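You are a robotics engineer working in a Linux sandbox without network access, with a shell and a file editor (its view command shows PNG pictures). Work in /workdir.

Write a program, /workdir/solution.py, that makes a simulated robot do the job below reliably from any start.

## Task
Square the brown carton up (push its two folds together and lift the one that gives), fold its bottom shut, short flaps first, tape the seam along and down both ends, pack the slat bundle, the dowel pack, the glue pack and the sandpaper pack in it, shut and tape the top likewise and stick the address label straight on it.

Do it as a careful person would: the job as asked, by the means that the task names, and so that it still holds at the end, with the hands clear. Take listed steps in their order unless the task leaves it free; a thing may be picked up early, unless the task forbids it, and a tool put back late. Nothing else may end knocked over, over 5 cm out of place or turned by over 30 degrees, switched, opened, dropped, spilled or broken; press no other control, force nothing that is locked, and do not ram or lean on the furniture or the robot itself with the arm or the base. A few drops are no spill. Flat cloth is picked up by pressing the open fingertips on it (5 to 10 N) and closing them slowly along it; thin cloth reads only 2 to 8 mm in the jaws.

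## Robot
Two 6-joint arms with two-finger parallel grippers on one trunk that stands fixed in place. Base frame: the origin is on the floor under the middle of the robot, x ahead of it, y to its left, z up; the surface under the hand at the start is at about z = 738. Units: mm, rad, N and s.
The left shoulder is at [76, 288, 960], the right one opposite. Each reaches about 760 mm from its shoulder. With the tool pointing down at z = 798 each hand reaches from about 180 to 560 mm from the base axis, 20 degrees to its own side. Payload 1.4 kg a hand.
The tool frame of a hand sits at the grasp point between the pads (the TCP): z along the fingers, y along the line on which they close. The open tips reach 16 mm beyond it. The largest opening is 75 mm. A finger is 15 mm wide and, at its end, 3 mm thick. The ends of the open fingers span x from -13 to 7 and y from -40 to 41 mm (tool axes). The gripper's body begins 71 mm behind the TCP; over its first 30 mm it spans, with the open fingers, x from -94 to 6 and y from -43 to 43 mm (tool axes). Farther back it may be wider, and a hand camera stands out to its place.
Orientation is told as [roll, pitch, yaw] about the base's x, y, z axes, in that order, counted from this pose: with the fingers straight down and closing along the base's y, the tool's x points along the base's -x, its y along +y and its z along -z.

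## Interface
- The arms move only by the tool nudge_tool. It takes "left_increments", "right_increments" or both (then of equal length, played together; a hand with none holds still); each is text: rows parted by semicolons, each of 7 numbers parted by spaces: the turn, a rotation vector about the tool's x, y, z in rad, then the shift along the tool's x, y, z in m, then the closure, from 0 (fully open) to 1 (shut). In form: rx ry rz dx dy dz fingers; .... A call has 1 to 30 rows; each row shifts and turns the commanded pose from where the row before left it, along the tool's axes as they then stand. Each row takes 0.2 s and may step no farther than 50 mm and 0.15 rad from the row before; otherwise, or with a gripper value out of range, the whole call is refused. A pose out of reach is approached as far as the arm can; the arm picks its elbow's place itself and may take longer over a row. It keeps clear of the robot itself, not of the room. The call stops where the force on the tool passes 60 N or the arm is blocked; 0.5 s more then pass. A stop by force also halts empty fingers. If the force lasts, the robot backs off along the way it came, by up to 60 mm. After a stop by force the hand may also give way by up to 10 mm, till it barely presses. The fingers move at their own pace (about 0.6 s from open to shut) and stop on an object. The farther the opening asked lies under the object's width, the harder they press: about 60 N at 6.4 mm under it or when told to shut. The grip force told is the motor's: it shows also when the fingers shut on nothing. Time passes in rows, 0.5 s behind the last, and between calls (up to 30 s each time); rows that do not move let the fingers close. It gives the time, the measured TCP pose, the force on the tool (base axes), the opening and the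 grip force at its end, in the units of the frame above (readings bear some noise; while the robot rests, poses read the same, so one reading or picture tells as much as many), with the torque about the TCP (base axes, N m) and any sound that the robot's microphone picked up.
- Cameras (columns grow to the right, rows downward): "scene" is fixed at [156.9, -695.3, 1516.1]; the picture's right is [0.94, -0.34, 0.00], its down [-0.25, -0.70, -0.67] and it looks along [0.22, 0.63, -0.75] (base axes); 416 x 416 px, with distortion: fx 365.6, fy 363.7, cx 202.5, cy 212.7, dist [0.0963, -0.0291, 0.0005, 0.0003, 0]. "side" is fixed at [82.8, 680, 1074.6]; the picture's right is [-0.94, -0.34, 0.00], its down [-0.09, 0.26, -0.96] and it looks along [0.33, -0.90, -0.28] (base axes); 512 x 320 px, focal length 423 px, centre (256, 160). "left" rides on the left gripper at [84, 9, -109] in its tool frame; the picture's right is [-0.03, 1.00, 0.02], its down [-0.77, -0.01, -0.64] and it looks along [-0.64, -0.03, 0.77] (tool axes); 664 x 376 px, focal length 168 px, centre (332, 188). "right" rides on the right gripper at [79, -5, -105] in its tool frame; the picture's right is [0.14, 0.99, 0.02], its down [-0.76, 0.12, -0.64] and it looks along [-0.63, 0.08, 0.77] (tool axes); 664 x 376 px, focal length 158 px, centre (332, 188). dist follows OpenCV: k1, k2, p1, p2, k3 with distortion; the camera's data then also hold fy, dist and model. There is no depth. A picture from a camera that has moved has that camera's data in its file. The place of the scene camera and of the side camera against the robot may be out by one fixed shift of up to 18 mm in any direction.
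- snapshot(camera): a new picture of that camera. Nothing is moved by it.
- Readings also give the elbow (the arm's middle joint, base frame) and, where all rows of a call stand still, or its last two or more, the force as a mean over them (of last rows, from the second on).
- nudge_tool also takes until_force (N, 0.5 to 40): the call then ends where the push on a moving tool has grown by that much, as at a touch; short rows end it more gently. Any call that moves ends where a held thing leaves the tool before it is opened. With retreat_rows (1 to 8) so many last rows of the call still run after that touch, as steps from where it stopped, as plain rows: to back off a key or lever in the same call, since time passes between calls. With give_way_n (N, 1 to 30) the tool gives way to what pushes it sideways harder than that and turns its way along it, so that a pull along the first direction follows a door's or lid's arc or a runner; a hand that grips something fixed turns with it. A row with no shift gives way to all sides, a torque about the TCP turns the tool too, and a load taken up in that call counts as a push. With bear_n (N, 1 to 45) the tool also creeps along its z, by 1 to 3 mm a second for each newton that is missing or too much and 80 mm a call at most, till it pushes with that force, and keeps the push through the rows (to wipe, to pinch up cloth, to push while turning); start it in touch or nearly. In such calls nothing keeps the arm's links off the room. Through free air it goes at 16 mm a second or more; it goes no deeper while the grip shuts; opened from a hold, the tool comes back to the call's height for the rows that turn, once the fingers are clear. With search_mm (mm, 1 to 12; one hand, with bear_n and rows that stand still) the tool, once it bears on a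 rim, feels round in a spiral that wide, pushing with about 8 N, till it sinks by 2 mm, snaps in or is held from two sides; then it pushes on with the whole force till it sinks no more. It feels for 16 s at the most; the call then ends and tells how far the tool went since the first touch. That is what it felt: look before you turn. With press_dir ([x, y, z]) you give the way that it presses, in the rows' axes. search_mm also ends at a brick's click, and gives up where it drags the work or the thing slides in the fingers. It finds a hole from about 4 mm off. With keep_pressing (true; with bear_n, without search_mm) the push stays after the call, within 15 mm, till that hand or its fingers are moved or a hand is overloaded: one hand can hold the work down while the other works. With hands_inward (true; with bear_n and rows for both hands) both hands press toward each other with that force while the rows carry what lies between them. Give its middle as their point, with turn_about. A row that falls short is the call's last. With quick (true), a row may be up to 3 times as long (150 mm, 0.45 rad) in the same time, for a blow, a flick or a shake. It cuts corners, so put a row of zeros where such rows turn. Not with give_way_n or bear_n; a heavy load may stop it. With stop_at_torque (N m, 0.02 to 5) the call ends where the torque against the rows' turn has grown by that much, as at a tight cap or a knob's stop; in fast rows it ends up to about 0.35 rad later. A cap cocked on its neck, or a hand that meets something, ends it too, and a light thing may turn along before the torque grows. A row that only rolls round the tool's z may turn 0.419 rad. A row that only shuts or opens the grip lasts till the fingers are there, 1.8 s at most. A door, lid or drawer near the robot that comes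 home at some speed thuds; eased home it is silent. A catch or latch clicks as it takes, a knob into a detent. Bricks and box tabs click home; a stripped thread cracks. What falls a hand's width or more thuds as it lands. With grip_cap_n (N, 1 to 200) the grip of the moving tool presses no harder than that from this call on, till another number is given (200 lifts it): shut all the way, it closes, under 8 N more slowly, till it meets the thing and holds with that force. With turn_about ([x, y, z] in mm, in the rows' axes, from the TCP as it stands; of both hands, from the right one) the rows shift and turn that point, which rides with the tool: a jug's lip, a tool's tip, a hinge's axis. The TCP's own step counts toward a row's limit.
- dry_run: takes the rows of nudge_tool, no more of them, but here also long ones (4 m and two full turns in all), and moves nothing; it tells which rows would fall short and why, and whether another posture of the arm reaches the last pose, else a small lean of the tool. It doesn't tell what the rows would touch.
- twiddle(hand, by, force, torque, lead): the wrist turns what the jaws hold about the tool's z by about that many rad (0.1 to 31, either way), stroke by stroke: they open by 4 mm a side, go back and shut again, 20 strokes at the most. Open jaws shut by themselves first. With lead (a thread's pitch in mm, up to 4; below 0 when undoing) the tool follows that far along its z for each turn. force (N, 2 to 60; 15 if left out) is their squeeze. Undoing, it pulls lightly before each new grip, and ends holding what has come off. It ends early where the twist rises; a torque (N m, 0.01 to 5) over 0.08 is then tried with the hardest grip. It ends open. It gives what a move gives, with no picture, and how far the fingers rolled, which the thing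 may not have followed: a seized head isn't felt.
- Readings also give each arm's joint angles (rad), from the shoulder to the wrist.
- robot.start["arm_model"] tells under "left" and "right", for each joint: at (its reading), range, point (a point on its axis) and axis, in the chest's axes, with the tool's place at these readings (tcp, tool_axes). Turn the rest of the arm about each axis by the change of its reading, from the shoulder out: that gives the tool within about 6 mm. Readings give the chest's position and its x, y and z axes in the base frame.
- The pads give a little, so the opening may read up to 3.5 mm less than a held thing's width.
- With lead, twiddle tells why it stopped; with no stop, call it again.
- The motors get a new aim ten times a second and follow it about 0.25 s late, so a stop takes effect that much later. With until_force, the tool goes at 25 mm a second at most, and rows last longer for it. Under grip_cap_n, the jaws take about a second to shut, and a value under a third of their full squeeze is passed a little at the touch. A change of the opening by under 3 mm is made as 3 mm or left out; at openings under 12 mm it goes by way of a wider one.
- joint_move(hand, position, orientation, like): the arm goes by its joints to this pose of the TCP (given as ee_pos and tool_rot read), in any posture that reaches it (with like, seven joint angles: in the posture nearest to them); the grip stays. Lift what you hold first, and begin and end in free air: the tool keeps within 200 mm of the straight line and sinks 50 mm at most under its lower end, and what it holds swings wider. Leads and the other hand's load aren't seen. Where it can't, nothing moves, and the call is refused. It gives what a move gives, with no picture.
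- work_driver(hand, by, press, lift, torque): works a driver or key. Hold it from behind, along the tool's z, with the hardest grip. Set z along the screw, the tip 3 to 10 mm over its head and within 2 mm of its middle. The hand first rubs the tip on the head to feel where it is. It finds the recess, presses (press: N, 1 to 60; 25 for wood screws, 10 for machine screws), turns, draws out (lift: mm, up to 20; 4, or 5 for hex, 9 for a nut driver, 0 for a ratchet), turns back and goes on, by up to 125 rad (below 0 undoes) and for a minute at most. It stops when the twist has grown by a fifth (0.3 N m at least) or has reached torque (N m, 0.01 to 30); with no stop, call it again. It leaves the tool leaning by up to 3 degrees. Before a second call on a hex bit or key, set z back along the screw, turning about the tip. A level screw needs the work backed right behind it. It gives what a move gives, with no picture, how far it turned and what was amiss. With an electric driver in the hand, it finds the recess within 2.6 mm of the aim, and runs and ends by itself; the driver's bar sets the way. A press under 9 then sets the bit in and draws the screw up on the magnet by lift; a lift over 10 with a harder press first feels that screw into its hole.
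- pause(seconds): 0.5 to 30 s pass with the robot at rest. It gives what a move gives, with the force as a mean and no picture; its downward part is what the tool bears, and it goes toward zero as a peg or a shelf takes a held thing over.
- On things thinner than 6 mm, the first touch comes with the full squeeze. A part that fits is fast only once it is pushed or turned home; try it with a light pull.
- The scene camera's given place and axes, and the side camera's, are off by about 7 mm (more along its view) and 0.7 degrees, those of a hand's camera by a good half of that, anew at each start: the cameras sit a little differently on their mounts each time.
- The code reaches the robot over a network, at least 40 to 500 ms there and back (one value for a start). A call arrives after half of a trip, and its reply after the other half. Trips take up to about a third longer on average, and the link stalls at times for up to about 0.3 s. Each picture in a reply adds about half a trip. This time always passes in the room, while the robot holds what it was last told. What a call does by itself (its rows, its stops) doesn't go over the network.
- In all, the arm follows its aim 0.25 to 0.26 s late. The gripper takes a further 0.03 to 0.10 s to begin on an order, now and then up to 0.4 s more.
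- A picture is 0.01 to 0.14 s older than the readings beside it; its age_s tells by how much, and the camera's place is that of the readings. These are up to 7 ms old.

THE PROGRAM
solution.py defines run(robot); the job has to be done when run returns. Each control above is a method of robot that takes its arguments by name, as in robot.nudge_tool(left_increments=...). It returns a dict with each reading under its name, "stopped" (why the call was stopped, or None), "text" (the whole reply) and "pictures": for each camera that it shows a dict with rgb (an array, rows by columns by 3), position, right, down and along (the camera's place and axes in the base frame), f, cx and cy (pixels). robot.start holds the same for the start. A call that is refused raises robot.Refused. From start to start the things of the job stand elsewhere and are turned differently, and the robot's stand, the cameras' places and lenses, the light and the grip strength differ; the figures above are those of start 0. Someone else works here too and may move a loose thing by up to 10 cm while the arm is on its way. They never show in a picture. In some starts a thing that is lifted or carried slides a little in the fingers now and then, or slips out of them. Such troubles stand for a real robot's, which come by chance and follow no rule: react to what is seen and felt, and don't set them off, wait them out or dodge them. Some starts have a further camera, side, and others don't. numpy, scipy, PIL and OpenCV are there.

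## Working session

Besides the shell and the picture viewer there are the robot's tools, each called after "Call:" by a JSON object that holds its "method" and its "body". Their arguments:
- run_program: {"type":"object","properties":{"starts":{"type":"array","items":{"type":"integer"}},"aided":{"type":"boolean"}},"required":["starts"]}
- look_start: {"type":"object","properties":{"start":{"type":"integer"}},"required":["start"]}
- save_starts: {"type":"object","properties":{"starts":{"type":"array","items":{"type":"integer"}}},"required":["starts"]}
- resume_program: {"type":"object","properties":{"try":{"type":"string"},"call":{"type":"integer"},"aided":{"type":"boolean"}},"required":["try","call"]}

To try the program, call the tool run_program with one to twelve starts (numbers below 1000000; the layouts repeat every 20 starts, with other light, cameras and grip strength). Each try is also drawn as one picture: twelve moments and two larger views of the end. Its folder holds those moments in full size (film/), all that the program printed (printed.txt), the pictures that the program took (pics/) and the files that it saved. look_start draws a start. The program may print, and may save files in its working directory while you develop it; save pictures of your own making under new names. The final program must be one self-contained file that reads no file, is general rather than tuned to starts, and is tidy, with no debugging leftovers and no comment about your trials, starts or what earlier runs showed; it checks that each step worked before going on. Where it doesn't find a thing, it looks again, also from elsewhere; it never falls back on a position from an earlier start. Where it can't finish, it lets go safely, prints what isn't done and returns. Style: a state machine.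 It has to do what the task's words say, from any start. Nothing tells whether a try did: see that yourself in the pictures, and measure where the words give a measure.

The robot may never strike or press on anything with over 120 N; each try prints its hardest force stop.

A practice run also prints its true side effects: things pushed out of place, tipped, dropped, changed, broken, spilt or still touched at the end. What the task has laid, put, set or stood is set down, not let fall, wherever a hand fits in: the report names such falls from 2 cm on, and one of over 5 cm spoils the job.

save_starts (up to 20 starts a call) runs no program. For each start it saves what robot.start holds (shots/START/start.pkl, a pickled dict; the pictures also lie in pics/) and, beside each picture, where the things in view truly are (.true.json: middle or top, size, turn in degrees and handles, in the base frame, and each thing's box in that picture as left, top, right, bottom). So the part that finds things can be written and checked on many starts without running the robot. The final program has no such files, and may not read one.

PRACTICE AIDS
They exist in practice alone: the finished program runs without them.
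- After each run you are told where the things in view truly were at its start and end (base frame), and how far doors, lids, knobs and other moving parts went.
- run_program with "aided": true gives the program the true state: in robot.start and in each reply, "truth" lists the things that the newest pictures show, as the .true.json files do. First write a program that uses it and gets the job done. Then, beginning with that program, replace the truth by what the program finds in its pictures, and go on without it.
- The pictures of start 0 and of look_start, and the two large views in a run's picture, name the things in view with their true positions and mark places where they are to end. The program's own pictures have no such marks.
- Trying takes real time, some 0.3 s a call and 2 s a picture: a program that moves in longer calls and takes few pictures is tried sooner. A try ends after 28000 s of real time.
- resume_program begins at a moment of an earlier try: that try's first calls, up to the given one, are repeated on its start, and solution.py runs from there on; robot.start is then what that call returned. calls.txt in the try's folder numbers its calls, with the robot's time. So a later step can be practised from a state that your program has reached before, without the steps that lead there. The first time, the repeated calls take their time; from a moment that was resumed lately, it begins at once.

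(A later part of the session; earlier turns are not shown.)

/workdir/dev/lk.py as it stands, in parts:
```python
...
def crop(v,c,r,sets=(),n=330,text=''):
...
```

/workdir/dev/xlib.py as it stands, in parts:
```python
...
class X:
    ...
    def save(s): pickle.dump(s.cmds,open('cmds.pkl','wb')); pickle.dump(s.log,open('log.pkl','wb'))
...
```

```bash
cd /workdir; cat dev/job.py
```

```text
# ---------------------------------------------------------------- the job
SHORT, LONG = (0, 2), (1, 3)
END = {"right": 0, "left": 2}           # the carton's side that each hand works on
BROAD = {"right": 3, "left": 1}
FLAP_GRIPS, FLAP_GRIP_PLACES = pinches(102, FLAP - 14)
TAPING_GRIP = frame((-50, -17.5, -3), turn(EY, rad(-10)) @ turn(EZ, math.pi) @ DOWN)
GUN_GRIPS = np.array([frame((x, -17.5, -3), turn(EX, rad(roll)) @ turn(EY, rad(-pitch)) @ DOWN)
                      for x, pitch in ((-85, -15), (-68, 0), (-58, 15), (-50, 30), (-50, 42)) for roll in (0, -18, 18)])
ROLLER = placed(140.5, -49.5, 0, rad(45))
# The roller's way, from the middle of the carton's top: along the seam, up, the gun's tilt, and its push along and up.
UP_THE_WALL = [(165, -65, 45, 0, 0), (140, -65, 45, 0, 0), (137, -65, 45, -5, 0), (137, -32, 45, -5, 0), (137, 0, 45, -5, 0),
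               (143, 12, 45, 0, 0), (140, 36, 45, 0, 0)]
ALONG_THE_TOP = [(112, 36, 40, 0, 0), (112, 13, 40, 0, -4), (70, 13, 40, 0, -4), (25, 13, 40, 0, -4), (-20, 13, 40, 0, -4), (-15, 50, 40, 0, 0)]


def top_of(carton):
    return carton.pose() @ placed(0, 0, TOP)


def gun_poses(carton, rows, grip=TAPING_GRIP):
    along, up, tilt = np.transpose(rows)[:3]
    return top_of(carton)[..., None, :, :] @ placed(along, 0, up) @ about(0, SQUARE) @ about(2, -np.radians(tilt)) @ inverse(ROLLER) @ grip


def taping_options(carton):
    """The right hand's way with the gun, and how the open left one may hold both flaps down meanwhile."""
    rows = UP_THE_WALL[::3] + ALONG_THE_TOP[1::3]
    holds = np.array([placed(along, 0, 4, rad(heading)) @ about(1, rad(-tilt)) @ about(2, math.pi * flip) @ frame(-DOWN @ TIP, DOWN)
                      for along in (-92, -105) for heading in (0, -15, 15, 30) for tilt in (0, 12, 24, 36) for flip in (0, 1)])
    balls = np.column_stack([apply(inverse(TAPING_GRIP), GUN_BALLS[:, :3]), GUN_BALLS[:, 3] - 6])
    return {"right": Options(gun_poses(carton, rows)[None], 22, balls),
            "left": Options(np.repeat((top_of(carton) @ holds)[:, None], len(rows), 1), WIDEST, liking=20 * np.abs(holds[:, 1, 1]) + holds[:, 0, 3] / 8)}


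def squaring_poses(place):
    """The hands beside the folds of the flat carton, and the right one pushing it over."""
    lean = lambda tilt: place[..., :3, :3] @ aim((math.sin(rad(tilt)), 0, -math.cos(rad(tilt))), -EY)
    at = lambda x, z, tilt: frame((place @ (x, 0, z, 1))[..., :3] - lean(tilt) @ TIP, lean(tilt))
    return {"left": np.stack([at(-228, 45, 50), at(-228, 0, 50), at(-207, 0, 50)], -3),
            "right": np.stack([at(228, 45, -50), at(228, 0, -50), at(-25, 165, -50)], -3)}


class Job(Bench):
    """The states of the job. Each one looks at how things stand, does one step if that is needed, and names the next state."""

    def __init__(self, robot):
        super().__init__(robot)
        self.views, self.places, self.gun_home = [], {}, None
        self.strips, self.labelled = 0, False

    def end_in_work(self):
        return "top" if self.carton.other_flaps else "bottom"

    # ------------------------------------------------------------ getting ready
    def survey(self):
        arms = self.arms
        unknown = [(np.eye(4), vec(2000, 2000, 825)), (placed(1550, 0, 0), vec(1000, 2000, 1020))]
        for hand in sorted(HANDS, key=lambda h: -SIDE[h] * arms.tip(h)[1]):
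            arms.travel(hand, tool_pose(hand, HOME), unknown)
            arms.grip(hand, 0)
        swing = -0.01 * len(self.views) * np.eye(6)[0]
        for q in SURVEY:
            arms.move({h: arms.route(h, tool_pose(h, q + swing), unknown + [(placed(0, -1000 * SIDE[h], 0), vec(2000, 1000, 3000))], True)
                       for h in HANDS}, step=45)
            self.views += [arms.look(h) for h in HANDS]
        self.take_stock(self.views)
        self.views = []
        return self.choose_places

    def choose_places(self):
        grid = lambda xs, ys, yaws: placed(*np.transpose(list(itertools.product(xs, ys, [self.floor], np.radians(yaws)))))
        packs = [self.things[name] for name in PACKS]
        fixed = self.around(*packs)
        borne = lambda places, x, y: np.all([self.on_table((places @ (a, b, 0, 1))[:, :3]) for a in (-x, x) for b in (-y, y)], 0)

        def clear(places, x, y):
            rim = np.array([(a, b, 20, 1) for a in np.linspace(-x, x, 9) for b in np.linspace(-y, y, 5)])
            return np.min([gap_to_box((places @ rim.T).swapaxes(1, 2), *box).min(1) for box in fixed[1:]], 0)

        places = grid(range(320, 441, 20), range(-60, 141, 20), range(-100, -79, 5))
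        score = np.min([rate(h, Options(poses), [fixed] * 3) for h, poses in squaring_poses(places).items()]
                       + [clear(places, 205, 136), 100 * borne(places, 240, 45)], 0)
        score -= [apart(T, placed(380, 0, self.floor, -SQUARE)) / 30 + apart(T, self.carton.place()) / 100 for T in places]
        self.places["flat"] = places[score.argmax()]
        places = grid(range(340, 441, 10), range(-80, 101, 10), range(-80, -54, 5))
        score = np.minimum(clear(places, 124, 89) / 3, AMPLE) + 100 * borne(places, 110, 75)
        self.places["work"] = places[np.argmax(score - [apart(T, placed(375, 0, self.floor, rad(-65))) / 8 for T in places])]
        return self.clear_space

    def work_zones(self):
        """Where nothing may lie while the carton is worked on."""
        zones = [(self.places["work"] @ about(2, yaw), vec(180, 125, 0)) for yaw in (0, SQUARE)]
        if self.carton.pitch and not self.carton.other_flaps:
            zones += [(self.places["flat"], vec(345, 125, 0))] + [(blend(self.carton.place(), self.places["flat"], s), vec(210 + 15 * s, 140 + 15 * s, 0))
                                                                   for s in (0.3, 0.65, 1)]
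        return zones

    def is_handy(self, pack, poses):
        """Whether a hand can take the pack from straight above at these poses."""
        grips = pack_grips(pack)[0][:2]
        options = Options(shifted(poses[:, None, None] @ grips[:, None], vec(0, 55)[:, None] * EZ).reshape(-1, 2, 4, 4), self.jaws_for(pack))
        return np.max([rate(h, options, [self.around(pack)] * 2).reshape(-1, 2) for h in HANDS], (0, 2)) > 12

    def shift_pack(self, pack):
        """Takes a pack to a handy place out of the way, or rakes it nearer; tells whether either could be done."""
        zones, (grips, liking) = self.work_zones(), pack_grips(pack)
        goals = placed(*np.transpose(list(itertools.product(range(200, 600, 25), range(-600, 601, 25), [pack.pose[2, 3]],
                                                            np.radians(range(0, 180, 30))))))
        goals = goals[self.is_free(pack, goals, [(T, half + 20) for T, half in zones], 28)]
        goals = goals[self.is_handy(pack, goals)]
        cost = np.linalg.norm(goals[:, :2, 3] - pack.pose[:2, 3], axis=1) + np.hypot(goals[:, 0, 3] - 330, np.abs(goals[:, 1, 3]) - 420) / 2
        goals, cost = goals[np.argsort(cost)[:60]], np.sort(cost)[:60]
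        goals, cost = np.vstack([goals, goals @ about(2, math.pi)]), np.tile(cost, 2)
        if len(goals):
            options, scenes = self.carry_options(pack, grips, liking - cost[:, None] / 40, goals, 55), [self.scene(pack)] * 4
            hand = self.handiest(options, scenes)
            if rate(hand, options[hand], scenes).max() >= ENOUGH:
                goal, grip = divmod(self.plan({hand: options[hand]}, scenes, f"move the {pack.name}")[hand], len(grips))
                self.pick(pack, hand, grips[grip], 55)
                self.go({hand: shifted(goals[goal] @ grips[grip], 55 * EZ)})
                self.put_down(hand, goals[goal])
                self.check_on(pack, hand)
                return True
        hand = "left" if pack.pose[1, 3] > 0 else "right"
        inward = (vec(60, 300 * SIDE[hand], 0) - pack.pose[:3, 3]) * (1, 1, 0)
        steps = [turn(EZ, rad(angle)) @ unit(inward) * length for angle in range(-60, 61, 15) for length in range(40, 201, 20)]
        steps = [s for s in steps if self.is_free(pack, shifted(pack.pose, np.linspace(s / 2, s, 5)), margin=12).all()]
        if np.linalg.norm(inward) < 480 or not steps:
            return False
        goal = shifted(pack.pose, min(steps, key=lambda s: abs(np.linalg.norm(inward - s) - 440)))

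        def check():
            self.check_on(pack, hand)
            return pack.pose

        axis = np.abs(inward @ pack.pose[:3, :2]).argmax()
        out = -np.sign(inward @ pack.pose[:3, axis]) * np.eye(3)[axis]
        self.shove(pack.pose, goal, {hand: (pack.half * out + (pack.half[2] - 16) * EZ, out)}, 0.45, 0.0, lambda T: self.scene(pack), check)
        pack.pose = goal
        self.examine(pack)
        return True

    def clear_space(self):
        zones = self.work_zones()
        packs = sorted((self.things[name] for name in PACKS if self.things[name] not in self.packed), key=lambda p: -abs(p.pose[1, 3]))
        in_the_way = [pack for pack in packs if not self.is_free(pack, pack.pose, zones, -30)]
        flat = abs(self.carton.shear) > rad(75)
        laid_out = not flat or apart(self.carton.place(), self.places["flat"]) < 22
        for pack in in_the_way + [pack for pack in packs if laid_out and not self.is_handy(pack, pack.pose[None])]:
            if self.shift_pack(pack):
                return self.clear_space
        return self.square if laid_out else self.lay_out

    def lay_out(self):
        self.slide_carton(self.places["flat"])
        return self.clear_space

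    # ------------------------------------------------------------ squaring and standing up
    def square(self):
        if abs(self.carton.shear) < rad(7):
            return self.stand_up
        if self.carton.shear > rad(75):
            self.open_folds()
        self.push_over()
        self.inspect()
        return self.square

    def open_folds(self):
        """Pushes the two folds together, lifts the right one and raises its wall to past upright."""
        arms = self.arms
        poses = squaring_poses(self.carton.place())
        for hand in HANDS:
            arms.grip(hand, 0)
        self.go({h: poses[h][0] for h in HANDS})
        self.glance()
        place = self.carton.place()
        turns = {h: T[0, :3, :3] for h, T in squaring_poses(place).items()}
        beside = lambda out, ups: {h: self.touching(h, turns[h], apply(place, (-SIDE[h] * out, 0, ups[h]))) for h in HANDS}
        height = lambda h: arms.tip(h)[2] - self.floor
        arms.move(beside(228, {h: -9 for h in HANDS}), step=10)
        arms.move(beside(224, {h: height(h) - 2 for h in HANDS}), rows=2)
        table = {h: height(h) for h in HANDS}
        ups = {"left": table["left"] - 1, "right": table["right"] + 4.5}
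        for out in (220, 216):
            arms.move(beside(out, ups), rows=2)
            ups["right"] += np.clip(table["right"] + 4 - height("right"), -3, 3)
        arms.move(beside(195, ups), step=5)
        left, right = (arms.tip(h) for h in HANDS)
        hinge = right - 172 * place[:3, 0]

        def raise_to(angle, force):
            tip = hinge + 172 * place[:3, :3] @ (math.cos(rad(angle)), 0, math.sin(rad(angle)))
            push = force * unit(left - tip)
            arms.move({"left": self.touching("left", turns["left"], left, -push * (1, 1, 0) - 1.5 * EZ),
                       "right": self.touching("right", turns["right"], tip, push)}, step=7)

        for angle, force in ((0, 5), (8, 7), (8, 12), (10, 16), (12, 21)):
            raise_to(angle, force)
            if force == 5:
                span = np.linalg.norm(arms.tip("left") - arms.tip("right"))
            elif np.linalg.norm(arms.tip("left") - arms.tip("right")) < span - 4:
                break
        for angle, force in ((22, 8), (35, 6), (50, 4)):
            raise_to(angle, force)
        self.carton = self.carton.moved(place @ placed(-87 + 56, 0, 0))._replace(shear=rad(40))
        for angle in (65, 80, 95, 110):
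            raise_to(angle, 3)
        arms.wait(2)
        for angle in (95, 80, 65, 55):
            raise_to(angle, 0)
        self.carton = self.carton.moved(place @ placed(-87 + 41, 0, 0))._replace(shear=rad(28))
        arms.move({h: drawn_back(arms.aimed[h], 40) for h in HANDS})
        self.inspect()
        if self.carton.shear > rad(75):
            raise Trouble("the carton hasn't opened")

    def push_over(self):
        """Bends the lying carton past square and holds it there, so that it springs back to square."""
        arms, way = self.arms, np.sign(self.carton.shear)
        pusher = "right" if way > 0 else "left"
        stop = OTHER[pusher]

        def pushing(angle, force=0.0, out=0.0):
            wall, tilt = foot @ about(1, -way * rad(angle)), rad(min(50, 180 - angle))
            R = foot[:3, :3] @ aim((-way * math.sin(tilt), 0, -math.cos(tilt)), -EY)
            return self.touching(pusher, R, apply(wall, (way * 150, 0, -5 - out)), force * wall[:3, 2])

        def stopping(out, up):
            R = foot[:3, :3] @ aim((way * math.sin(rad(45)), 0, -math.cos(rad(45))), -EY)
            return self.touching(stop, R, apply(foot, (-way * (250 + out), 0, up)))

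        foot_of = lambda c: c.place() @ placed(way * 122 - 87 * math.sin(c.shear), 0, 3)
        foot, first = foot_of(self.carton), 90 - abs(math.degrees(self.carton.shear))
        self.go({pusher: pushing(first, out=25), stop: stopping(15, 45)})
        self.glance()
        foot = foot_of(self.carton)
        arms.move({pusher: pushing(first, out=10), stop: [stopping(15, 2), stopping(0, -2)]}, step=15)
        arms.move({pusher: [pushing(angle, 1) for angle in np.linspace(first, 115, 10)]})
        if way > 0:
            arms.move({stop: [stopping(40, 15), stopping(110, 60)]})
            arms.move({pusher: [pushing(angle) for angle in np.linspace(115, 150, 10)]})
        arms.wait(5)
        arms.move({pusher: [pushing(angle) for angle in np.linspace(135 if way > 0 else 115, 80, 12)] + [pushing(80, out=30)]})
        arms.move({stop: stopping(110, 60)})
        self.carton = self.carton.moved(foot @ placed(-way * 122, 0, 0))._replace(shear=0.0)

    def stand_up(self):
        """Takes the carton by a long flap and stands it at its place, with the end in work up."""
        goal = self.places["work"]
        if not self.carton.pitch and apart(self.carton.place(), goal) < 25:
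            return self.pack if self.end_in_work() == "top" else self.fold_short
        for share in (1.0, 0.7, 0.4):
            place = blend(self.carton.place() @ placed(0, -50 * self.carton.pitch, 0), goal, share)
            tries = []
            for side in LONG[:1] if self.carton.pitch else LONG:
                stages, flaps = self.carton_way(side, place, 6)
                options = Options(self.pinch_way(flaps, FLAP_GRIPS[:, None]), 4, liking=-np.abs(FLAP_GRIP_PLACES) / (10 if self.carton.pitch else 30))
                scenes = [self.around() + stage.boxes([side]) for stage in stages[:1] + stages + stages[-1:]]
                tries += [(rate(h, options, scenes).max(), h, side, options, scenes) for h in HANDS]
< truncated lines 262-321 >
...urns = self.plan_touch({h: [point(h, *s[2 * k:2 * k + 2], s[5]) for s in steps] for k, h in enumerate(HANDS)},
                                [self.around() + stage.boxes() for stage in stages], "fold the flaps")
        self.go(poses(steps[0]))
        self.glance()
        for number, (a, b) in enumerate(zip(steps, steps[1:]), 1):
            path = [poses(step) for step in np.linspace(a, b, 2 + int(max(abs(a[0] - b[0]), abs(a[2] - b[2])) / 6))[1:]]
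            self.arms.move({h: [p[h] for p in path] for h in HANDS}, step=12)
            if number == len(steps) - 3:
                self.arms.wait(seconds)

    def fold_short(self):
        carton = self.carton
        left, right = (math.degrees(carton.angle(END[h])) for h in HANDS)
        deepest, wanted = (106, 50) if self.packed else (152, 80)
        if min(left, right) > wanted or max(carton.flap1, carton.flap3) > rad(20):
            return self.fold_long
        if right < 15:
            self.push_flaps(END, [(left, -10, right, 66, 0, 22), (left, -10, right, 66, 1, 0), (left, -10, 20, 66, 5, 0),
                                  (left, -10, 60, 66, 4, 0), (left, -10, 25, 66, 0, 0), (left, -10, 25, 66, 0, 22)], 2)
            self.carton = carton.folded([END["right"]], rad(30))
        elif left < 15:
            self.push_flaps(END, [(left, 66, right, -10, 0, 22), (left, 66, right, -10, 1, 0), (20, 66, right, -10, 5, 0),
                                  (60, 66, right, -10, 4, 0), (25, 66, right, -10, 0, 0), (25, 66, right, -10, 0, 22)], 2)
            self.carton = carton.folded([END["left"]], rad(30))
        else:
            near, rest = 60 if self.packed else 44, 0.6 * deepest
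            self.push_flaps(END, [(left, 55, right, 55, 0, 22), (max(left, 70), 50, max(right, 70), 50, 3, 0), (deepest, near, deepest, near, 5, 0),
                                  (rest - 10, 50, rest - 10, 50, 0, 0), (rest - 10, 50, rest - 10, 50, 0, 30)], 7)
            self.carton = carton.folded(SHORT, rad(rest))
        self.inspect()
        return self.fold_short

    def fold_long(self):
        carton = self.carton
        left, right = (math.degrees(carton.angle(BROAD[h])) for h in HANDS)
        if min(left, right) < 18:
            self.crease([side for side in LONG if carton.angle(side) < rad(18)])
        elif min(left, right) < 42:
            self.push_flaps(BROAD, [(left, 62, right, 62, 0, 25), (max(left, 45), 62, max(right, 45), 62, 2, 0), (70, 62, 70, 62, 3, 0),
                                    (92, 62, 92, 62, 7, 0), (46, 62, 46, 62, 0, 0), (46, 62, 46, 62, 0, 30)], 7)
            self.carton = self.carton.folded(LONG, rad(51))
        else:
            return self.ready_gun
        self.inspect()
        return self.fold_long

    def crease(self, sides):
        """Bends one of these long flaps over between the fingers. The other hand keeps short flaps that stand up out of its way."""
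        arms, carton = self.arms, self.carton
        holding = min(carton.flap0, carton.flap2) < rad(84) and len(sides) == 2
        lying = frame((0, 0, 0), turn(EY, rad(47)) @ DOWN) @ placed(52, 0, 26)
        holds = np.array([placed(0, aside, -6) @ about(2, rad(heading + flip)) @ about(0, rad(roll)) @ lying for aside in (0, -25, 25)
                          for heading in (0, -12, 12) for flip in (0, 180) for roll in (0, -15, 15)])
        tries = []
        for last in (75, 60, 48):
            for side, hand in itertools.product(sides, HANDS):
                angles = np.linspace(carton.angle(side), rad(last), 5)
                stages = [carton.folded(SHORT, SQUARE).folded([side], angle) for angle in np.r_[angles[0], angles, 0.55 * angles[-1]]]
                scenes = [self.around() + stage.boxes([side]) for stage in stages]
                options = {hand: Options(self.pinch_way(carton.hinge(side, np.r_[angles, 0.55 * angles[-1]]), FLAP_GRIPS[:, None])[:, [*range(6), 7]], 4)}
                if holding:
                    hold_path = [shifted(top_of(carton) @ holds, up * EZ) for up in (0, 0, 0, 0, 130, 130, 130)]
                    options[OTHER[hand]] = Options(np.stack(hold_path, 1), liking=-np.abs(holds[:, 1, :3]) @ (6, 0, 6))
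                    scenes = [self.around() + stage.boxes([side, *SHORT]) for stage in stages]
                tries.append((choose(options, scenes)[0], last, side, hand, options, scenes))
            if max(t[0] for t in tries) >= 14:
                break
        _, last, side, hand, options, scenes = max(tries, key=lambda t: t[0])
        ways = self.plan(options, scenes, "crease a long flap")
        grip, holder = FLAP_GRIPS[ways[hand]], OTHER[hand]

        def bend(first, last, force=5.0):
            flaps = self.carton.hinge(side, np.radians(np.linspace(first, last, 2 + int(abs(last - first) / 4))))
            arms.move({hand: [leaning(hand, flap @ grip, -force * EZ, torque=-0.04 * force * flap[:3, 1]) for flap in flaps]})

        if holding:
            arms.grip(holder, 0)
            self.go({holder: options[holder].poses[ways[holder], -1], hand: options[hand].poses[ways[hand], 0]})
        self.pinch(hand, lambda: self.pinch_way(self.carton.hinge(side, vec(self.carton.angle(side))), grip), 40)
        if holding:
            hold = top_of(self.carton) @ holds[ways[holder]]
            arms.move({holder: [shifted(hold, 60 * EZ), leaning(holder, hold, -4 * EZ, (-52, 0, -26))]}, step=12)
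        bend(math.degrees(self.carton.angle(side)), last / 2)
        if holding:
            arms.move({holder: [hold, shifted(hold, 130 * EZ)]}, step=20)
        bend(last / 2, last)
        arms.wait(3)
        bend(last, 0.55 * last, 0)
        self.carton = self.carton.folded([side], rad(0.55 * last)).folded(SHORT if holding else [], rad(86))
        self.release(hand)

    # ------------------------------------------------------------ taping
    def ready_gun(self):
        """Turns the gun on the table till the hand can take it the way round that taping needs."""
        if apart(self.carton.place(), self.places["work"]) >= 45:
            return self.stand_up
        gun = self.things["tape gun"]
        self.examine(gun)
        scene = self.scene(gun)
        ready = lambda poses: rate("right", Options(shifted(poses[:, None] @ TAPING_GRIP, vec(0, 110)[:, None] * EZ), 40), [scene] * 2)
        if ready(gun.pose[None])[0] >= 12:
            return self.tape
        goals = shifted(gun.pose @ about(2, np.radians(range(-130, 131, 10))),
                        vec(*itertools.product(range(-160, 161, 40), range(-160, 161, 40), [0]))[:, None]).reshape(-1, 4, 4)
        goals = goals[self.is_free(gun, goals, self.work_zones(), 25)]
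        self.shift_gun(goals[ready(goals) >= 24])
        return self.ready_gun

    def shift_gun(self, goals):
        """Moves the gun close over the table to the nearest of these goals that it can get to."""
        gun = self.things["tape gun"]
        grips = np.vstack([GUN_GRIPS, [TAPING_GRIP]])
        ways = np.array([[blend(gun.pose, goal, s) for s in np.linspace(0, 1, 9)] for goal in goals]).reshape(-1, 9, 4, 4)
        cost = np.array([apart(gun.pose, goal) / 25 for goal in goals]) + 15 * ~self.is_free(gun, ways[:, 1:-1], margin=8).all(1)
        if not len(goals):
            raise Trouble("there is no room to turn the tape gun")
        options = self.carry_options(gun, grips, grips[:, 0, 3] / 6 - 40 * np.abs(grips[:, 1, 2]) - cost[:, None], goals, 55)["right"]
        goal, grip = divmod(self.plan({"right": options}, [self.scene(gun)] * 4, "move the tape gun")["right"], len(grips))
        rise = 15 if self.is_free(gun, ways[goal, 1:-1], margin=8).all() else 100
        self.pick(gun, "right", grips[grip], rise)
        self.gun_home = gun.pose if self.gun_home is None else self.gun_home
        self.arms.move({"right": shifted(ways[goal] @ self.held["right"][1], rise * EZ)}, step=15)
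        self.put_down("right", goals[goal], rise)

    def tape(self):
        """Runs a strip up the right end and along the seam to past its middle, while the left hand holds the flaps down."""
        arms, gun = self.arms, self.things["tape gun"]
        shut = lambda: self.carton.folded(range(4), SQUARE)
        way = self.plan(taping_options(self.carton), [self.around(gun) + shut().boxes()] * 5, "tape the seam")["left"]
        hold = lambda: taping_options(self.carton)["left"].poses[way, 0]
        self.pick(gun, "right", TAPING_GRIP, 110)
        self.gun_home = gun.pose if self.gun_home is None else self.gun_home
        grip, aside = self.held["right"][1], 0.0
        roller = (inverse(grip) @ ROLLER)[:3, 3]

        def roll(rows):
            nonlocal aside
            top = top_of(self.carton)
            arms.heard.clear()
            for row in rows:
                T = shifted(gun_poses(self.carton, [row], grip)[0], aside * top[:3, 1])
                arms.move({"right": leaning("right", T, top[:3, :3] @ (row[3], 0, row[4]), roller)}, step=10)
                aside = np.clip(aside - 0.6 * apply(inverse(top) @ arms.pose("right"), roller)[1], -20, 20)
                LOG("     roll", row, apply(inverse(top) @ arms.pose("right"), roller), round(aside))
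            return arms.heard.count("rip")

        arms.grip("left", WIDEST)
        self.go({"right": gun_poses(self.carton, [(180, -20, 45)], grip)[0], "left": shifted(hold(), 80 * EZ)})
        self.glance()
        arms.move({"left": [shifted(hold(), 65 * EZ)] + [leaning("left", hold(), -force * EZ, TIP) for force in (6, 14)]}, step=12)
        self.carton = shut()
        self.glance()
        roll(UP_THE_WALL)
        roll(ALONG_THE_TOP)
        PEEK(self)
        arms.move({"left": [hold(), shifted(hold(), 70 * EZ)]})
        self.go({"right": shifted(gun.pose @ grip, 110 * EZ)})
        self.put_down("right", gun.pose)
        self.inspect()
        if min(self.carton.flap1, self.carton.flap3) < rad(80):
            raise Trouble("the tape hasn't stuck")
        self.strips += 1
        return {2: self.tip_over, 4: self.return_gun}.get(self.strips, self.turn_round)

    def turn_round(self):
        """Turns the shut carton, stroke by stroke, till its other end is on the right."""
        goal = self.places["work"] @ about(2, math.pi)
        if apart(self.carton.place(), goal) < 35:
            self.carton = self.carton.moved(self.carton.place() @ about(2, math.pi))
            return self.ready_gun
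        left = wrap(yaw_of(goal) - self.carton.yaw)
        self.slide_carton(goal @ about(2, left / math.ceil(abs(left) / rad(100) + 1e-6) - left))
        return self.turn_round

    def return_gun(self):
        gun = self.things["tape gun"]
        self.examine(gun)
        if apart(gun.pose, self.gun_home) < 35:
            return self.stick_label
        self.shift_gun(shifted(self.gun_home @ about(2, np.radians((0, -6, 6))), vec((0, 0, 0), (-12, 0, 0))[:, None]).reshape(-1, 4, 4))
        return self.return_gun

    # ------------------------------------------------------------ turning over and packing
    def tip_over(self):
        """Lifts the carton between two fingertips, off its middle, so that it swings onto its side."""
        arms, carton = self.arms, self.carton
        steps = [(30, -55, 125), (0, -55, 125), (0, -25, 207), (0, -25, 142), (30, -25, 142)]
        point = lambda h, out, ahead, up: apply(self.carton.place(), (-SIDE[h] * (124 + out), ahead, up))
        lying = lambda c: Carton(0, 0, self.floor, 0, SQUARE, other_flaps=SQUARE).moved(c.place() @ placed(0, -14, 0))
        inward = {h: SIDE[h] * carton.place()[:3, 0] for h in HANDS}
        turns = self.plan_touch({h: [point(h, *step) for step in steps] for h in HANDS},
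                                [self.around() + c.boxes() for c in [carton] * 3 + [lying(carton)] * 2],
                                "turn the carton over", {h: TURNS[TURNS[:, :, 2] @ inward[h] > 0.76] for h in HANDS})
        poses = lambda step, force=0: {h: self.touching(h, turns[h], point(h, *step), force * inward[h]) for h in HANDS}
        self.go(poses(steps[0]))
        self.glance()
        for step, force, pace in zip([0, 1, 1, 2, 3, 3, 4], (0, 0, 7, 7, 7, 0, 0), (10, 10, 8, 4, 5, 8, 10)):
            arms.move(poses(steps[step], force), step=pace)
        self.carton = lying(self.carton)
        self.inspect()
        return self.stand_up if self.carton.other_flaps else self.tip_over

    def slot_for(self, pack):
        """Two rows of two layers, the flat packs below."""
        layer, row = divmod(PACKS.index(pack.name), 2)
        below = 2 * self.things[PACKS[row]].half[2] * layer
        return self.carton.place() @ placed(0, (33, -31)[row], 9 + below + pack.half[2])

    def pack(self):
        waiting = [self.things[name] for name in PACKS if self.things[name] not in self.packed]
        if not waiting:
            return self.fold_short
        pack = waiting[0]
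        grips, liking = pack_grips(pack)
        ends = np.array([placed(along, 0, abs(tilt) / 3) @ about(0, rad(tilt)) @ about(2, end)
                         for along in (0, -6, 6) for tilt in range(-12, 13, 4) for end in (0, math.pi)])
        liking = liking - 25 * np.abs(ends[:, 1:2, 2])
        rise = 2 * TOP + FLAP + 20 + pack.half[0] / 4 + pack.half[2] - (self.slot_for(pack)[2, 3] - self.floor)
        options, scenes = self.carry_options(pack, grips, liking, self.slot_for(pack) @ ends, rise), [self.scene(pack)] * 4
        hand = self.handiest(options, scenes)
        if rate(hand, options[hand], scenes).max() < ENOUGH and self.shift_pack(pack):
            return self.pack
        end, grip = divmod(self.plan({hand: options[hand]}, scenes, f"pack the {pack.name}")[hand], len(grips))
        self.pick(pack, hand, grips[grip], 70)
        over = lambda: above(hand, self.slot_for(pack) @ ends[end] @ self.held[hand][1], rise)
        self.go({hand: over()})
        self.glance()
        self.arms.move({hand: over()})
        self.put_down(hand, self.slot_for(pack) @ ends[end], rise)
        self.packed.append(pack)
        if len(waiting) == 1:
            self.inspect()
        return self.pack

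    def stick_label(self):
        return None

    # ------------------------------------------------------------ when a step hasn't worked
    def let_go(self):
        """Puts down what the hands hold and draws them back."""
        for hand in HANDS:
            if hand in self.held and not self.holds(hand):
                self.forget_load(hand)
            if hand not in self.held and self.arms.opening[hand] < 25 and self.arms.width(hand) > 1:
                self.arms.move({hand: self.arms.pose(hand)}, step=15)
                self.arms.grip(hand, min(self.arms.width(hand) + 25, WIDEST))
        for hand in HANDS if self.carton else ():
            self.back_off(hand)
        for hand, (thing, grip) in list(self.held.items()):
            self.go({hand: shifted(thing.pose @ grip, 60 * EZ)})
            self.put_down(hand, thing.pose)
```

```bash
cd /workdir; cat dev/sheet.py dev/plan.py; python3 - <<'E'
from PIL import Image
fs=['251_left','254_left','257_left','260_left','252_right','255_right','258_right','261_right']
ims=[Image.open(f'/workdir/runs/054_start0/pics/{f}.png').crop((182,100,482,376)) for f in fs]
S=Image.new('RGB',(1200,552))
for i,m in enumerate(ims): S.paste(m,((i%4)*300,(i//4)*276))
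S.save('/workdir/pics/z.png')
E
```

```text
import sys,glob,cv2,numpy as np,os
# usage: sheet.py run cols width filter...   (filter: substrings or a-b ranges of picture numbers)
run=sorted(glob.glob('/workdir/runs/%s*'%sys.argv[1]))[-1] if sys.argv[1]!='-' else sorted(glob.glob('/workdir/runs/*'),key=os.path.getmtime)[-1]
cols=int(sys.argv[2]); w=int(sys.argv[3]); fl=sys.argv[4:]
fs=sorted(glob.glob(run+'/pics/*.png'))
rng=[f for f in fl if f[0].isdigit()]; cams=[f for f in fl if not f[0].isdigit()]
def ok(f):
    b=os.path.basename(f); n=int(b.split('_')[0])
    if n==0 and not rng: return False
    if cams and not any(c in b for c in cams): return False
    if rng and not any(int(r.split('-')[0])<=n<=int(r.split('-')[-1]) for r in rng): return False
    return True
fs=[f for f in fs if ok(f)]
ims=[cv2.imread(f) for f in fs]
h=int(min(w*i.shape[0]/i.shape[1] for i in ims)) if len({i.shape for i in ims})==1 else int(w*0.7)
out=[]
for f,i in zip(fs,ims):
    s=min(w/i.shape[1],h/i.shape[0]); i=cv2.resize(i,None,fx=s,fy=s,interpolation=cv2.INTER_CUBIC if s>1 else cv2.INTER_AREA)[:h,:w]
    i=(255*(i/255.)**0.8).astype(np.uint8)
    c=np.zeros((h,w,3),np.uint8); c[:i.shape[0],:i.shape[1]]=i
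    cv2.putText(c,os.path.basename(f)[:-4],(3,14),0,0.5,(0,255,255),1); out.append(c)
while len(out)%cols: out.append(out[0]*0)
cv2.imwrite('/workdir/pics/z.png',np.vstack([np.hstack(out[i:i+cols]) for i in range(0,len(out),cols)]))
print(run,len(fs))


# ---------------------------------------------------------------- choosing how to hold the hands
TURNS = np.array([turn(EZ, heading) @ turn(EY, -rad(tilt)) @ DOWN @ turn(EZ, rad(roll)) for tilt in range(0, 100, 10)
                  for heading in np.linspace(0, 2 * math.pi, max(1, int(30 * math.sin(rad(tilt)))), endpoint=False)
                  for roll in range(0, 360, 15)])
AMPLE, ENOUGH = 25.0, 8.0               # ratings: hundredths of a rad from the joints' limits, or mm of room


class Options(NamedTuple):
    """Ways for one hand to go through the stages of a move."""
    poses: np.ndarray                   # (ways, stages, 4, 4)
    opening: float = 0.0
    carried: np.ndarray = NO_BALLS
    touching: int = 2                   # so many of a finger's balls, from its tip on, may touch things
    liking: np.ndarray = 0.0


def tips_at(points, turns):
    """Tool poses that put the fingertips at each of the points, with each of the turns."""
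    return frame(np.asarray(points, float) - (turns @ TIP)[..., None, :], turns[..., None, :, :])


def rate(hand, options, scenes):
    """How much room each way leaves; scenes holds the boxes that stand about at each stage."""
    q, margin = joints_for(hand, options.poses)
    score = np.minimum(100 * margin.min(1), AMPLE)
    tips = [len(options.carried) + first + k for first in (0, len(FINGER_BALLS)) for k in range(options.touching)]
    for stage, boxes in enumerate(scenes):
        alive = np.flatnonzero(score > 0)
        if len(alive):
            balls = arm_balls(hand, q[alive, stage], options.opening, options.carried)
            solid = np.delete(balls, tips, 1)
            score[alive] = np.min([score[alive], gap_to_self(hand, balls) / 2 + 6, 2 * gap_to_boxes(solid, boxes, 10.0) + ENOUGH], 0)
    return score + (score >= ENOUGH) * (3 * np.minimum(margin.min(1), 0.6) + options.liking - np.min(options.liking))


def sweep(hand, options, ways):
    """The arm's balls in these ways: (stages, ways, balls, 4)."""
    return np.array([arm_balls(hand, q, options.opening, options.carried)
                     for q in joints_for(hand, options.poses[ways])[0].swapaxes(0, 1)])


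def choose(options, scenes):
    """The best way for each of one or two hands that work at once, and the rating of that choice."""
    scores = {h: rate(h, o, scenes) for h, o in options.items()}
    best = min(s.max() for s in scores.values()), {h: s.argmax() for h, s in scores.items()}
    if len(options) == 1 or best[0] < ENOUGH:
        return best
    rng, found = np.random.default_rng(0), []
    ways = {h: np.argsort(-s - 12 * rng.random(len(s)) * (s >= ENOUGH))[:min(150, (s >= ENOUGH).sum())] for h, s in scores.items()}
    balls = {h: sweep(h, options[h], ways[h]) for h in HANDS}
    for attempt in range(4):
        now = {h: rng.integers(len(ways[h])) if attempt else scores[h][ways[h]].argmax() for h in HANDS}
        for h in (HANDS * 2)[attempt % 2:][:3]:
            other = OTHER[h]
            gap = np.min([gap_between(a, b[now[other], None]) for a, b in zip(balls[h], balls[other])], 0) - 10
            own, others = scores[h][ways[h]], scores[other][ways[other][now[other]]]
            least = np.minimum(gap, np.minimum(own, others))
            merit = np.minimum(least, AMPLE) + 0.05 * np.minimum(gap, 50) + 0.2 * (own + others)
            now[h] = merit.argmax()
        found.append((merit.max(), least[now[h]], {h: ways[h][now[h]] for h in HANDS}))
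    return max(found, key=lambda f: f[0])[1:]


def viewpoints(target, distances, count=4000):
    """Tool poses from which the hand's camera sees a target past the fingers."""
    rng = np.random.default_rng(0)
    spread = lambda low, high: np.radians(rng.uniform(low, high, count))
    return (frame(target) @ about(2, spread(0, 360)) @ about(1, spread(115, 160)) @ placed(0, 0, -rng.uniform(*distances, count))
            @ about(2, spread(0, 360)) @ about(0, spread(-24, -14)) @ about(1, spread(-28, 28)) @ inverse(CAMERA))
```

View /workdir/pics/z.png

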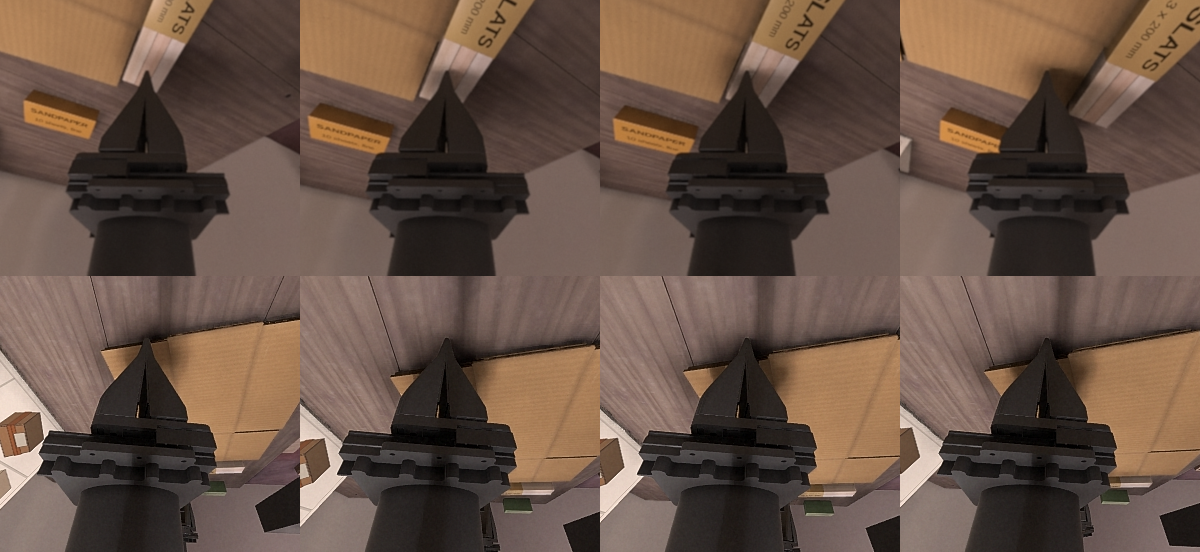

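```bash
cd /workdir; sed -n 258,324p dev/job.py; cat runs/053_start0/out.txt | tail -40; tail -75 runs/053_start0/moves.txt | head -48
```

```text
                stages, flaps = self.carton_way(side, place, 6)
                options = Options(self.pinch_way(flaps, FLAP_GRIPS[:, None]), 4, liking=-np.abs(FLAP_GRIP_PLACES) / (10 if self.carton.pitch else 30))
                scenes = [self.around() + stage.boxes([side]) for stage in stages[:1] + stages + stages[-1:]]
                tries += [(rate(h, options, scenes).max(), h, side, options, scenes) for h in HANDS]
            score, hand, side, options, scenes = max(tries, key=lambda t: t[0])
            if score >= 15:
                break
        grip = FLAP_GRIPS[self.plan({hand: options}, scenes, "move the carton")[hand]]
        way = lambda: self.pinch_way(self.carton_way(side, place, 16)[1], grip)
        path = self.pinch(hand, way, WIDEST if self.carton.pitch else 40)
        self.arms.move({hand: path[2:-1]}, step=14)
        self.carton = self.carton.moved(place)._replace(pitch=0.0)
        self.release(hand)
        self.inspect()
        return self.stand_up

    def carton_way(self, side, place, count):
        """The carton on its way to stand at a place, and the poses of the flap that it is taken by."""
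        carton, stages, flaps = self.carton, [], []
        for s in np.linspace(0, 1, count):
            stages.append(carton.moved(blend(carton.place(), place, s))._replace(pitch=carton.pitch * (1 - s)))
            bend, lift = (-rad(28) * (1 - s) ** 0.7, 5 * math.sin(math.pi * s)) if carton.pitch else (0, 0)
            flaps.append(shifted(stages[-1].hinge(side, carton.angle(side) + bend), lift * EZ))
        edge = (0, 0, FLAP - 10)
        at_rest = shifted(flaps[0], apply(carton.hinge(side, carton.angle(side)), edge) - apply(flaps[0], edge))
        return stages[:1] + stages, np.array([at_rest] + flaps)

    @staticmethod
    def pinch_way(flaps, grips):
        """The hand's poses while it holds a flap, with its approach before them and its retreat after."""
        poses = flaps @ grips
        return np.concatenate([drawn_back(poses[..., :1, :, :]), poses, drawn_back(poses[..., -1:, :, :])], -3)

    def pinch(self, hand, way, opening):
        """Takes hold of a flap at the start of a way, which is worked out anew after a last look."""
        self.arms.grip(hand, opening)
        self.go({hand: way()[0]})
        self.glance()
        path = way()
        self.arms.move({hand: path[:2]}, step=12)
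        self.arms.grip(hand, 0)
        if not 1.2 < self.arms.width(hand) < 9:
            raise Trouble("the flap isn't between the fingers")
        return path

    def release(self, hand):
        self.arms.grip(hand, 30)
        self.arms.move({hand: drawn_back(self.arms.aimed[hand])})

    # ------------------------------------------------------------ folding
    def push_flaps(self, sides, steps, seconds):
        """Folds two opposite flaps with the fingertips. A step gives each hand's angle and distance from the hinge, and the push."""
        def point(hand, angle, distance, out=0):
            return apply(self.carton.hinge(sides[hand], rad(angle) * (distance > 0)), (5 + out, 0, distance))

        def poses(step):
            *places, force, out = step
            normals = {h: self.carton.hinge(sides[h], rad(angle) * (distance > 0))[:3, 0] for h, (angle, distance) in zip(HANDS, np.reshape(places, (2, 2)))}
            level = min(np.linalg.norm(n[:2]) for n in normals.values())
            return {h: self.touching(h, turns[h], point(h, *place, out), -force * normals[h] * (1 if place[1] > 0 else level))
                    for h, place in zip(HANDS, np.reshape(places, (2, 2)))}

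        stages = [self.carton.folded([sides["left"]], rad(s[0])).folded([sides["right"]], rad(s[2])) for s in steps]
        turns = self.plan_touch({h: [point(h, *s[2 * k:2 * k + 2], s[5]) for s in steps] for k, h in enumerate(HANDS)},
                                [self.around() + stage.boxes() for stage in stages], "fold the flaps")
        self.go(poses(steps[0]))
        self.glance()
   241 exp C(363 -30 y-85 p90 s88|0 0 0 0) [0] 
pitch20 6 [9 -17 0] [-1.4, 3.6, 10.0] moved -1
   246 exp C(364 -27 y-85 p90 s88|0 0 0 0) [0] 
roll20 6 [4 30 0] [-0.7, -10.4, 17.4] moved 3
   246 plan push it along 24 l az0 tilt0 cam[3 10 0] r az0 tilt0 cam[-3 -10 0]
   250 glance C(364 -27 y-85 p90 s88|0 0 0 0) [3, 1] 
   257 inspect C(365 -28 y-86 p90 s88|0 0 0 0) [3, 2] 
== clear_space call 257 t 436 cpu 2
== lay_out call 257 t 436 cpu 2
   257 plan push it along 29 l az0 tilt0 cam[-9 -5 0] r az0 tilt0 cam[-5 9 0]
   262 glance C(365 -28 y-86 p90 s88|0 0 0 0) [3] 
   268 inspect C(365 -28 y-86 p90 s88|0 0 0 0) [3] 
== clear_space call 268 t 460 cpu 4
== lay_out call 268 t 460 cpu 4
   268 plan push it along 29 l az0 tilt0 cam[-9 -5 0] r az0 tilt0 cam[-5 9 0]
   272 glance C(365 -28 y-86 p90 s88|0 0 0 0) [3] 
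   278 inspect C(369 -28 y-88 p90 s88|0 0 0 0) [3] 
== clear_space call 278 t 479 cpu 5
== lay_out call 278 t 479 cpu 5
   278 plan push it along 29 l az0 tilt0 cam[-9 -5 0] r az0 tilt0 cam[-9 -5 0]
   282 glance C(369 -28 y-88 p90 s88|0 0 0 0) [3] 
   288 inspect C(378 -10 y-89 p90 s88|0 0 0 0) [] 
== clear_space call 288 t 498 cpu 7
   288 plan move the sandpaper pack 51 l az-87 tilt15 cam[0 -10 3]
   291 see sandp 1 True (567 122 y93) d1 err [-2 -1 -0] fit 0.37/0.52
   300 see sandp 1 True (548 302 y90) d3 err [-2 -0 -1] fit 0.44/0.52
== clear_space call 300 t 518 cpu 7
== square call 300 t 518 cpu 7
   305 glance C(378 -10 y-89 p90 s88|0 0 0 0) [3] 
   329 inspect C(376 171 y-88 p90 s88|0 0 0 0) [0] 
TROUBLE 329 square the carton hasn't opened 51 ['open_folds']
     peek 330 C(376 171 y-88 p90 s88|0 0 0 0)  [397 204 133] [305 -181 125]
   336 inspect C(377 172 y-88 p90 s88|0 0 0 0) [] 
== square call 336 t 575 cpu 7
   340 glance C(377 172 y-88 p90 s88|0 0 0 0) [] 
   >> 346 heard: thud
   >> 351 heard: thud
   364 inspect C(368 339 y-87 p90 s88|0 0 0 0) [] 
TROUBLE 364 square the carton hasn't opened 51 ['open_folds']
     peek 365 C(368 339 y-87 p90 s88|0 0 0 0)  [341 304 216] [302 0 131]tail: cannot open 'runs/053_start0/moves.txt' for reading: No such file or directory
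```

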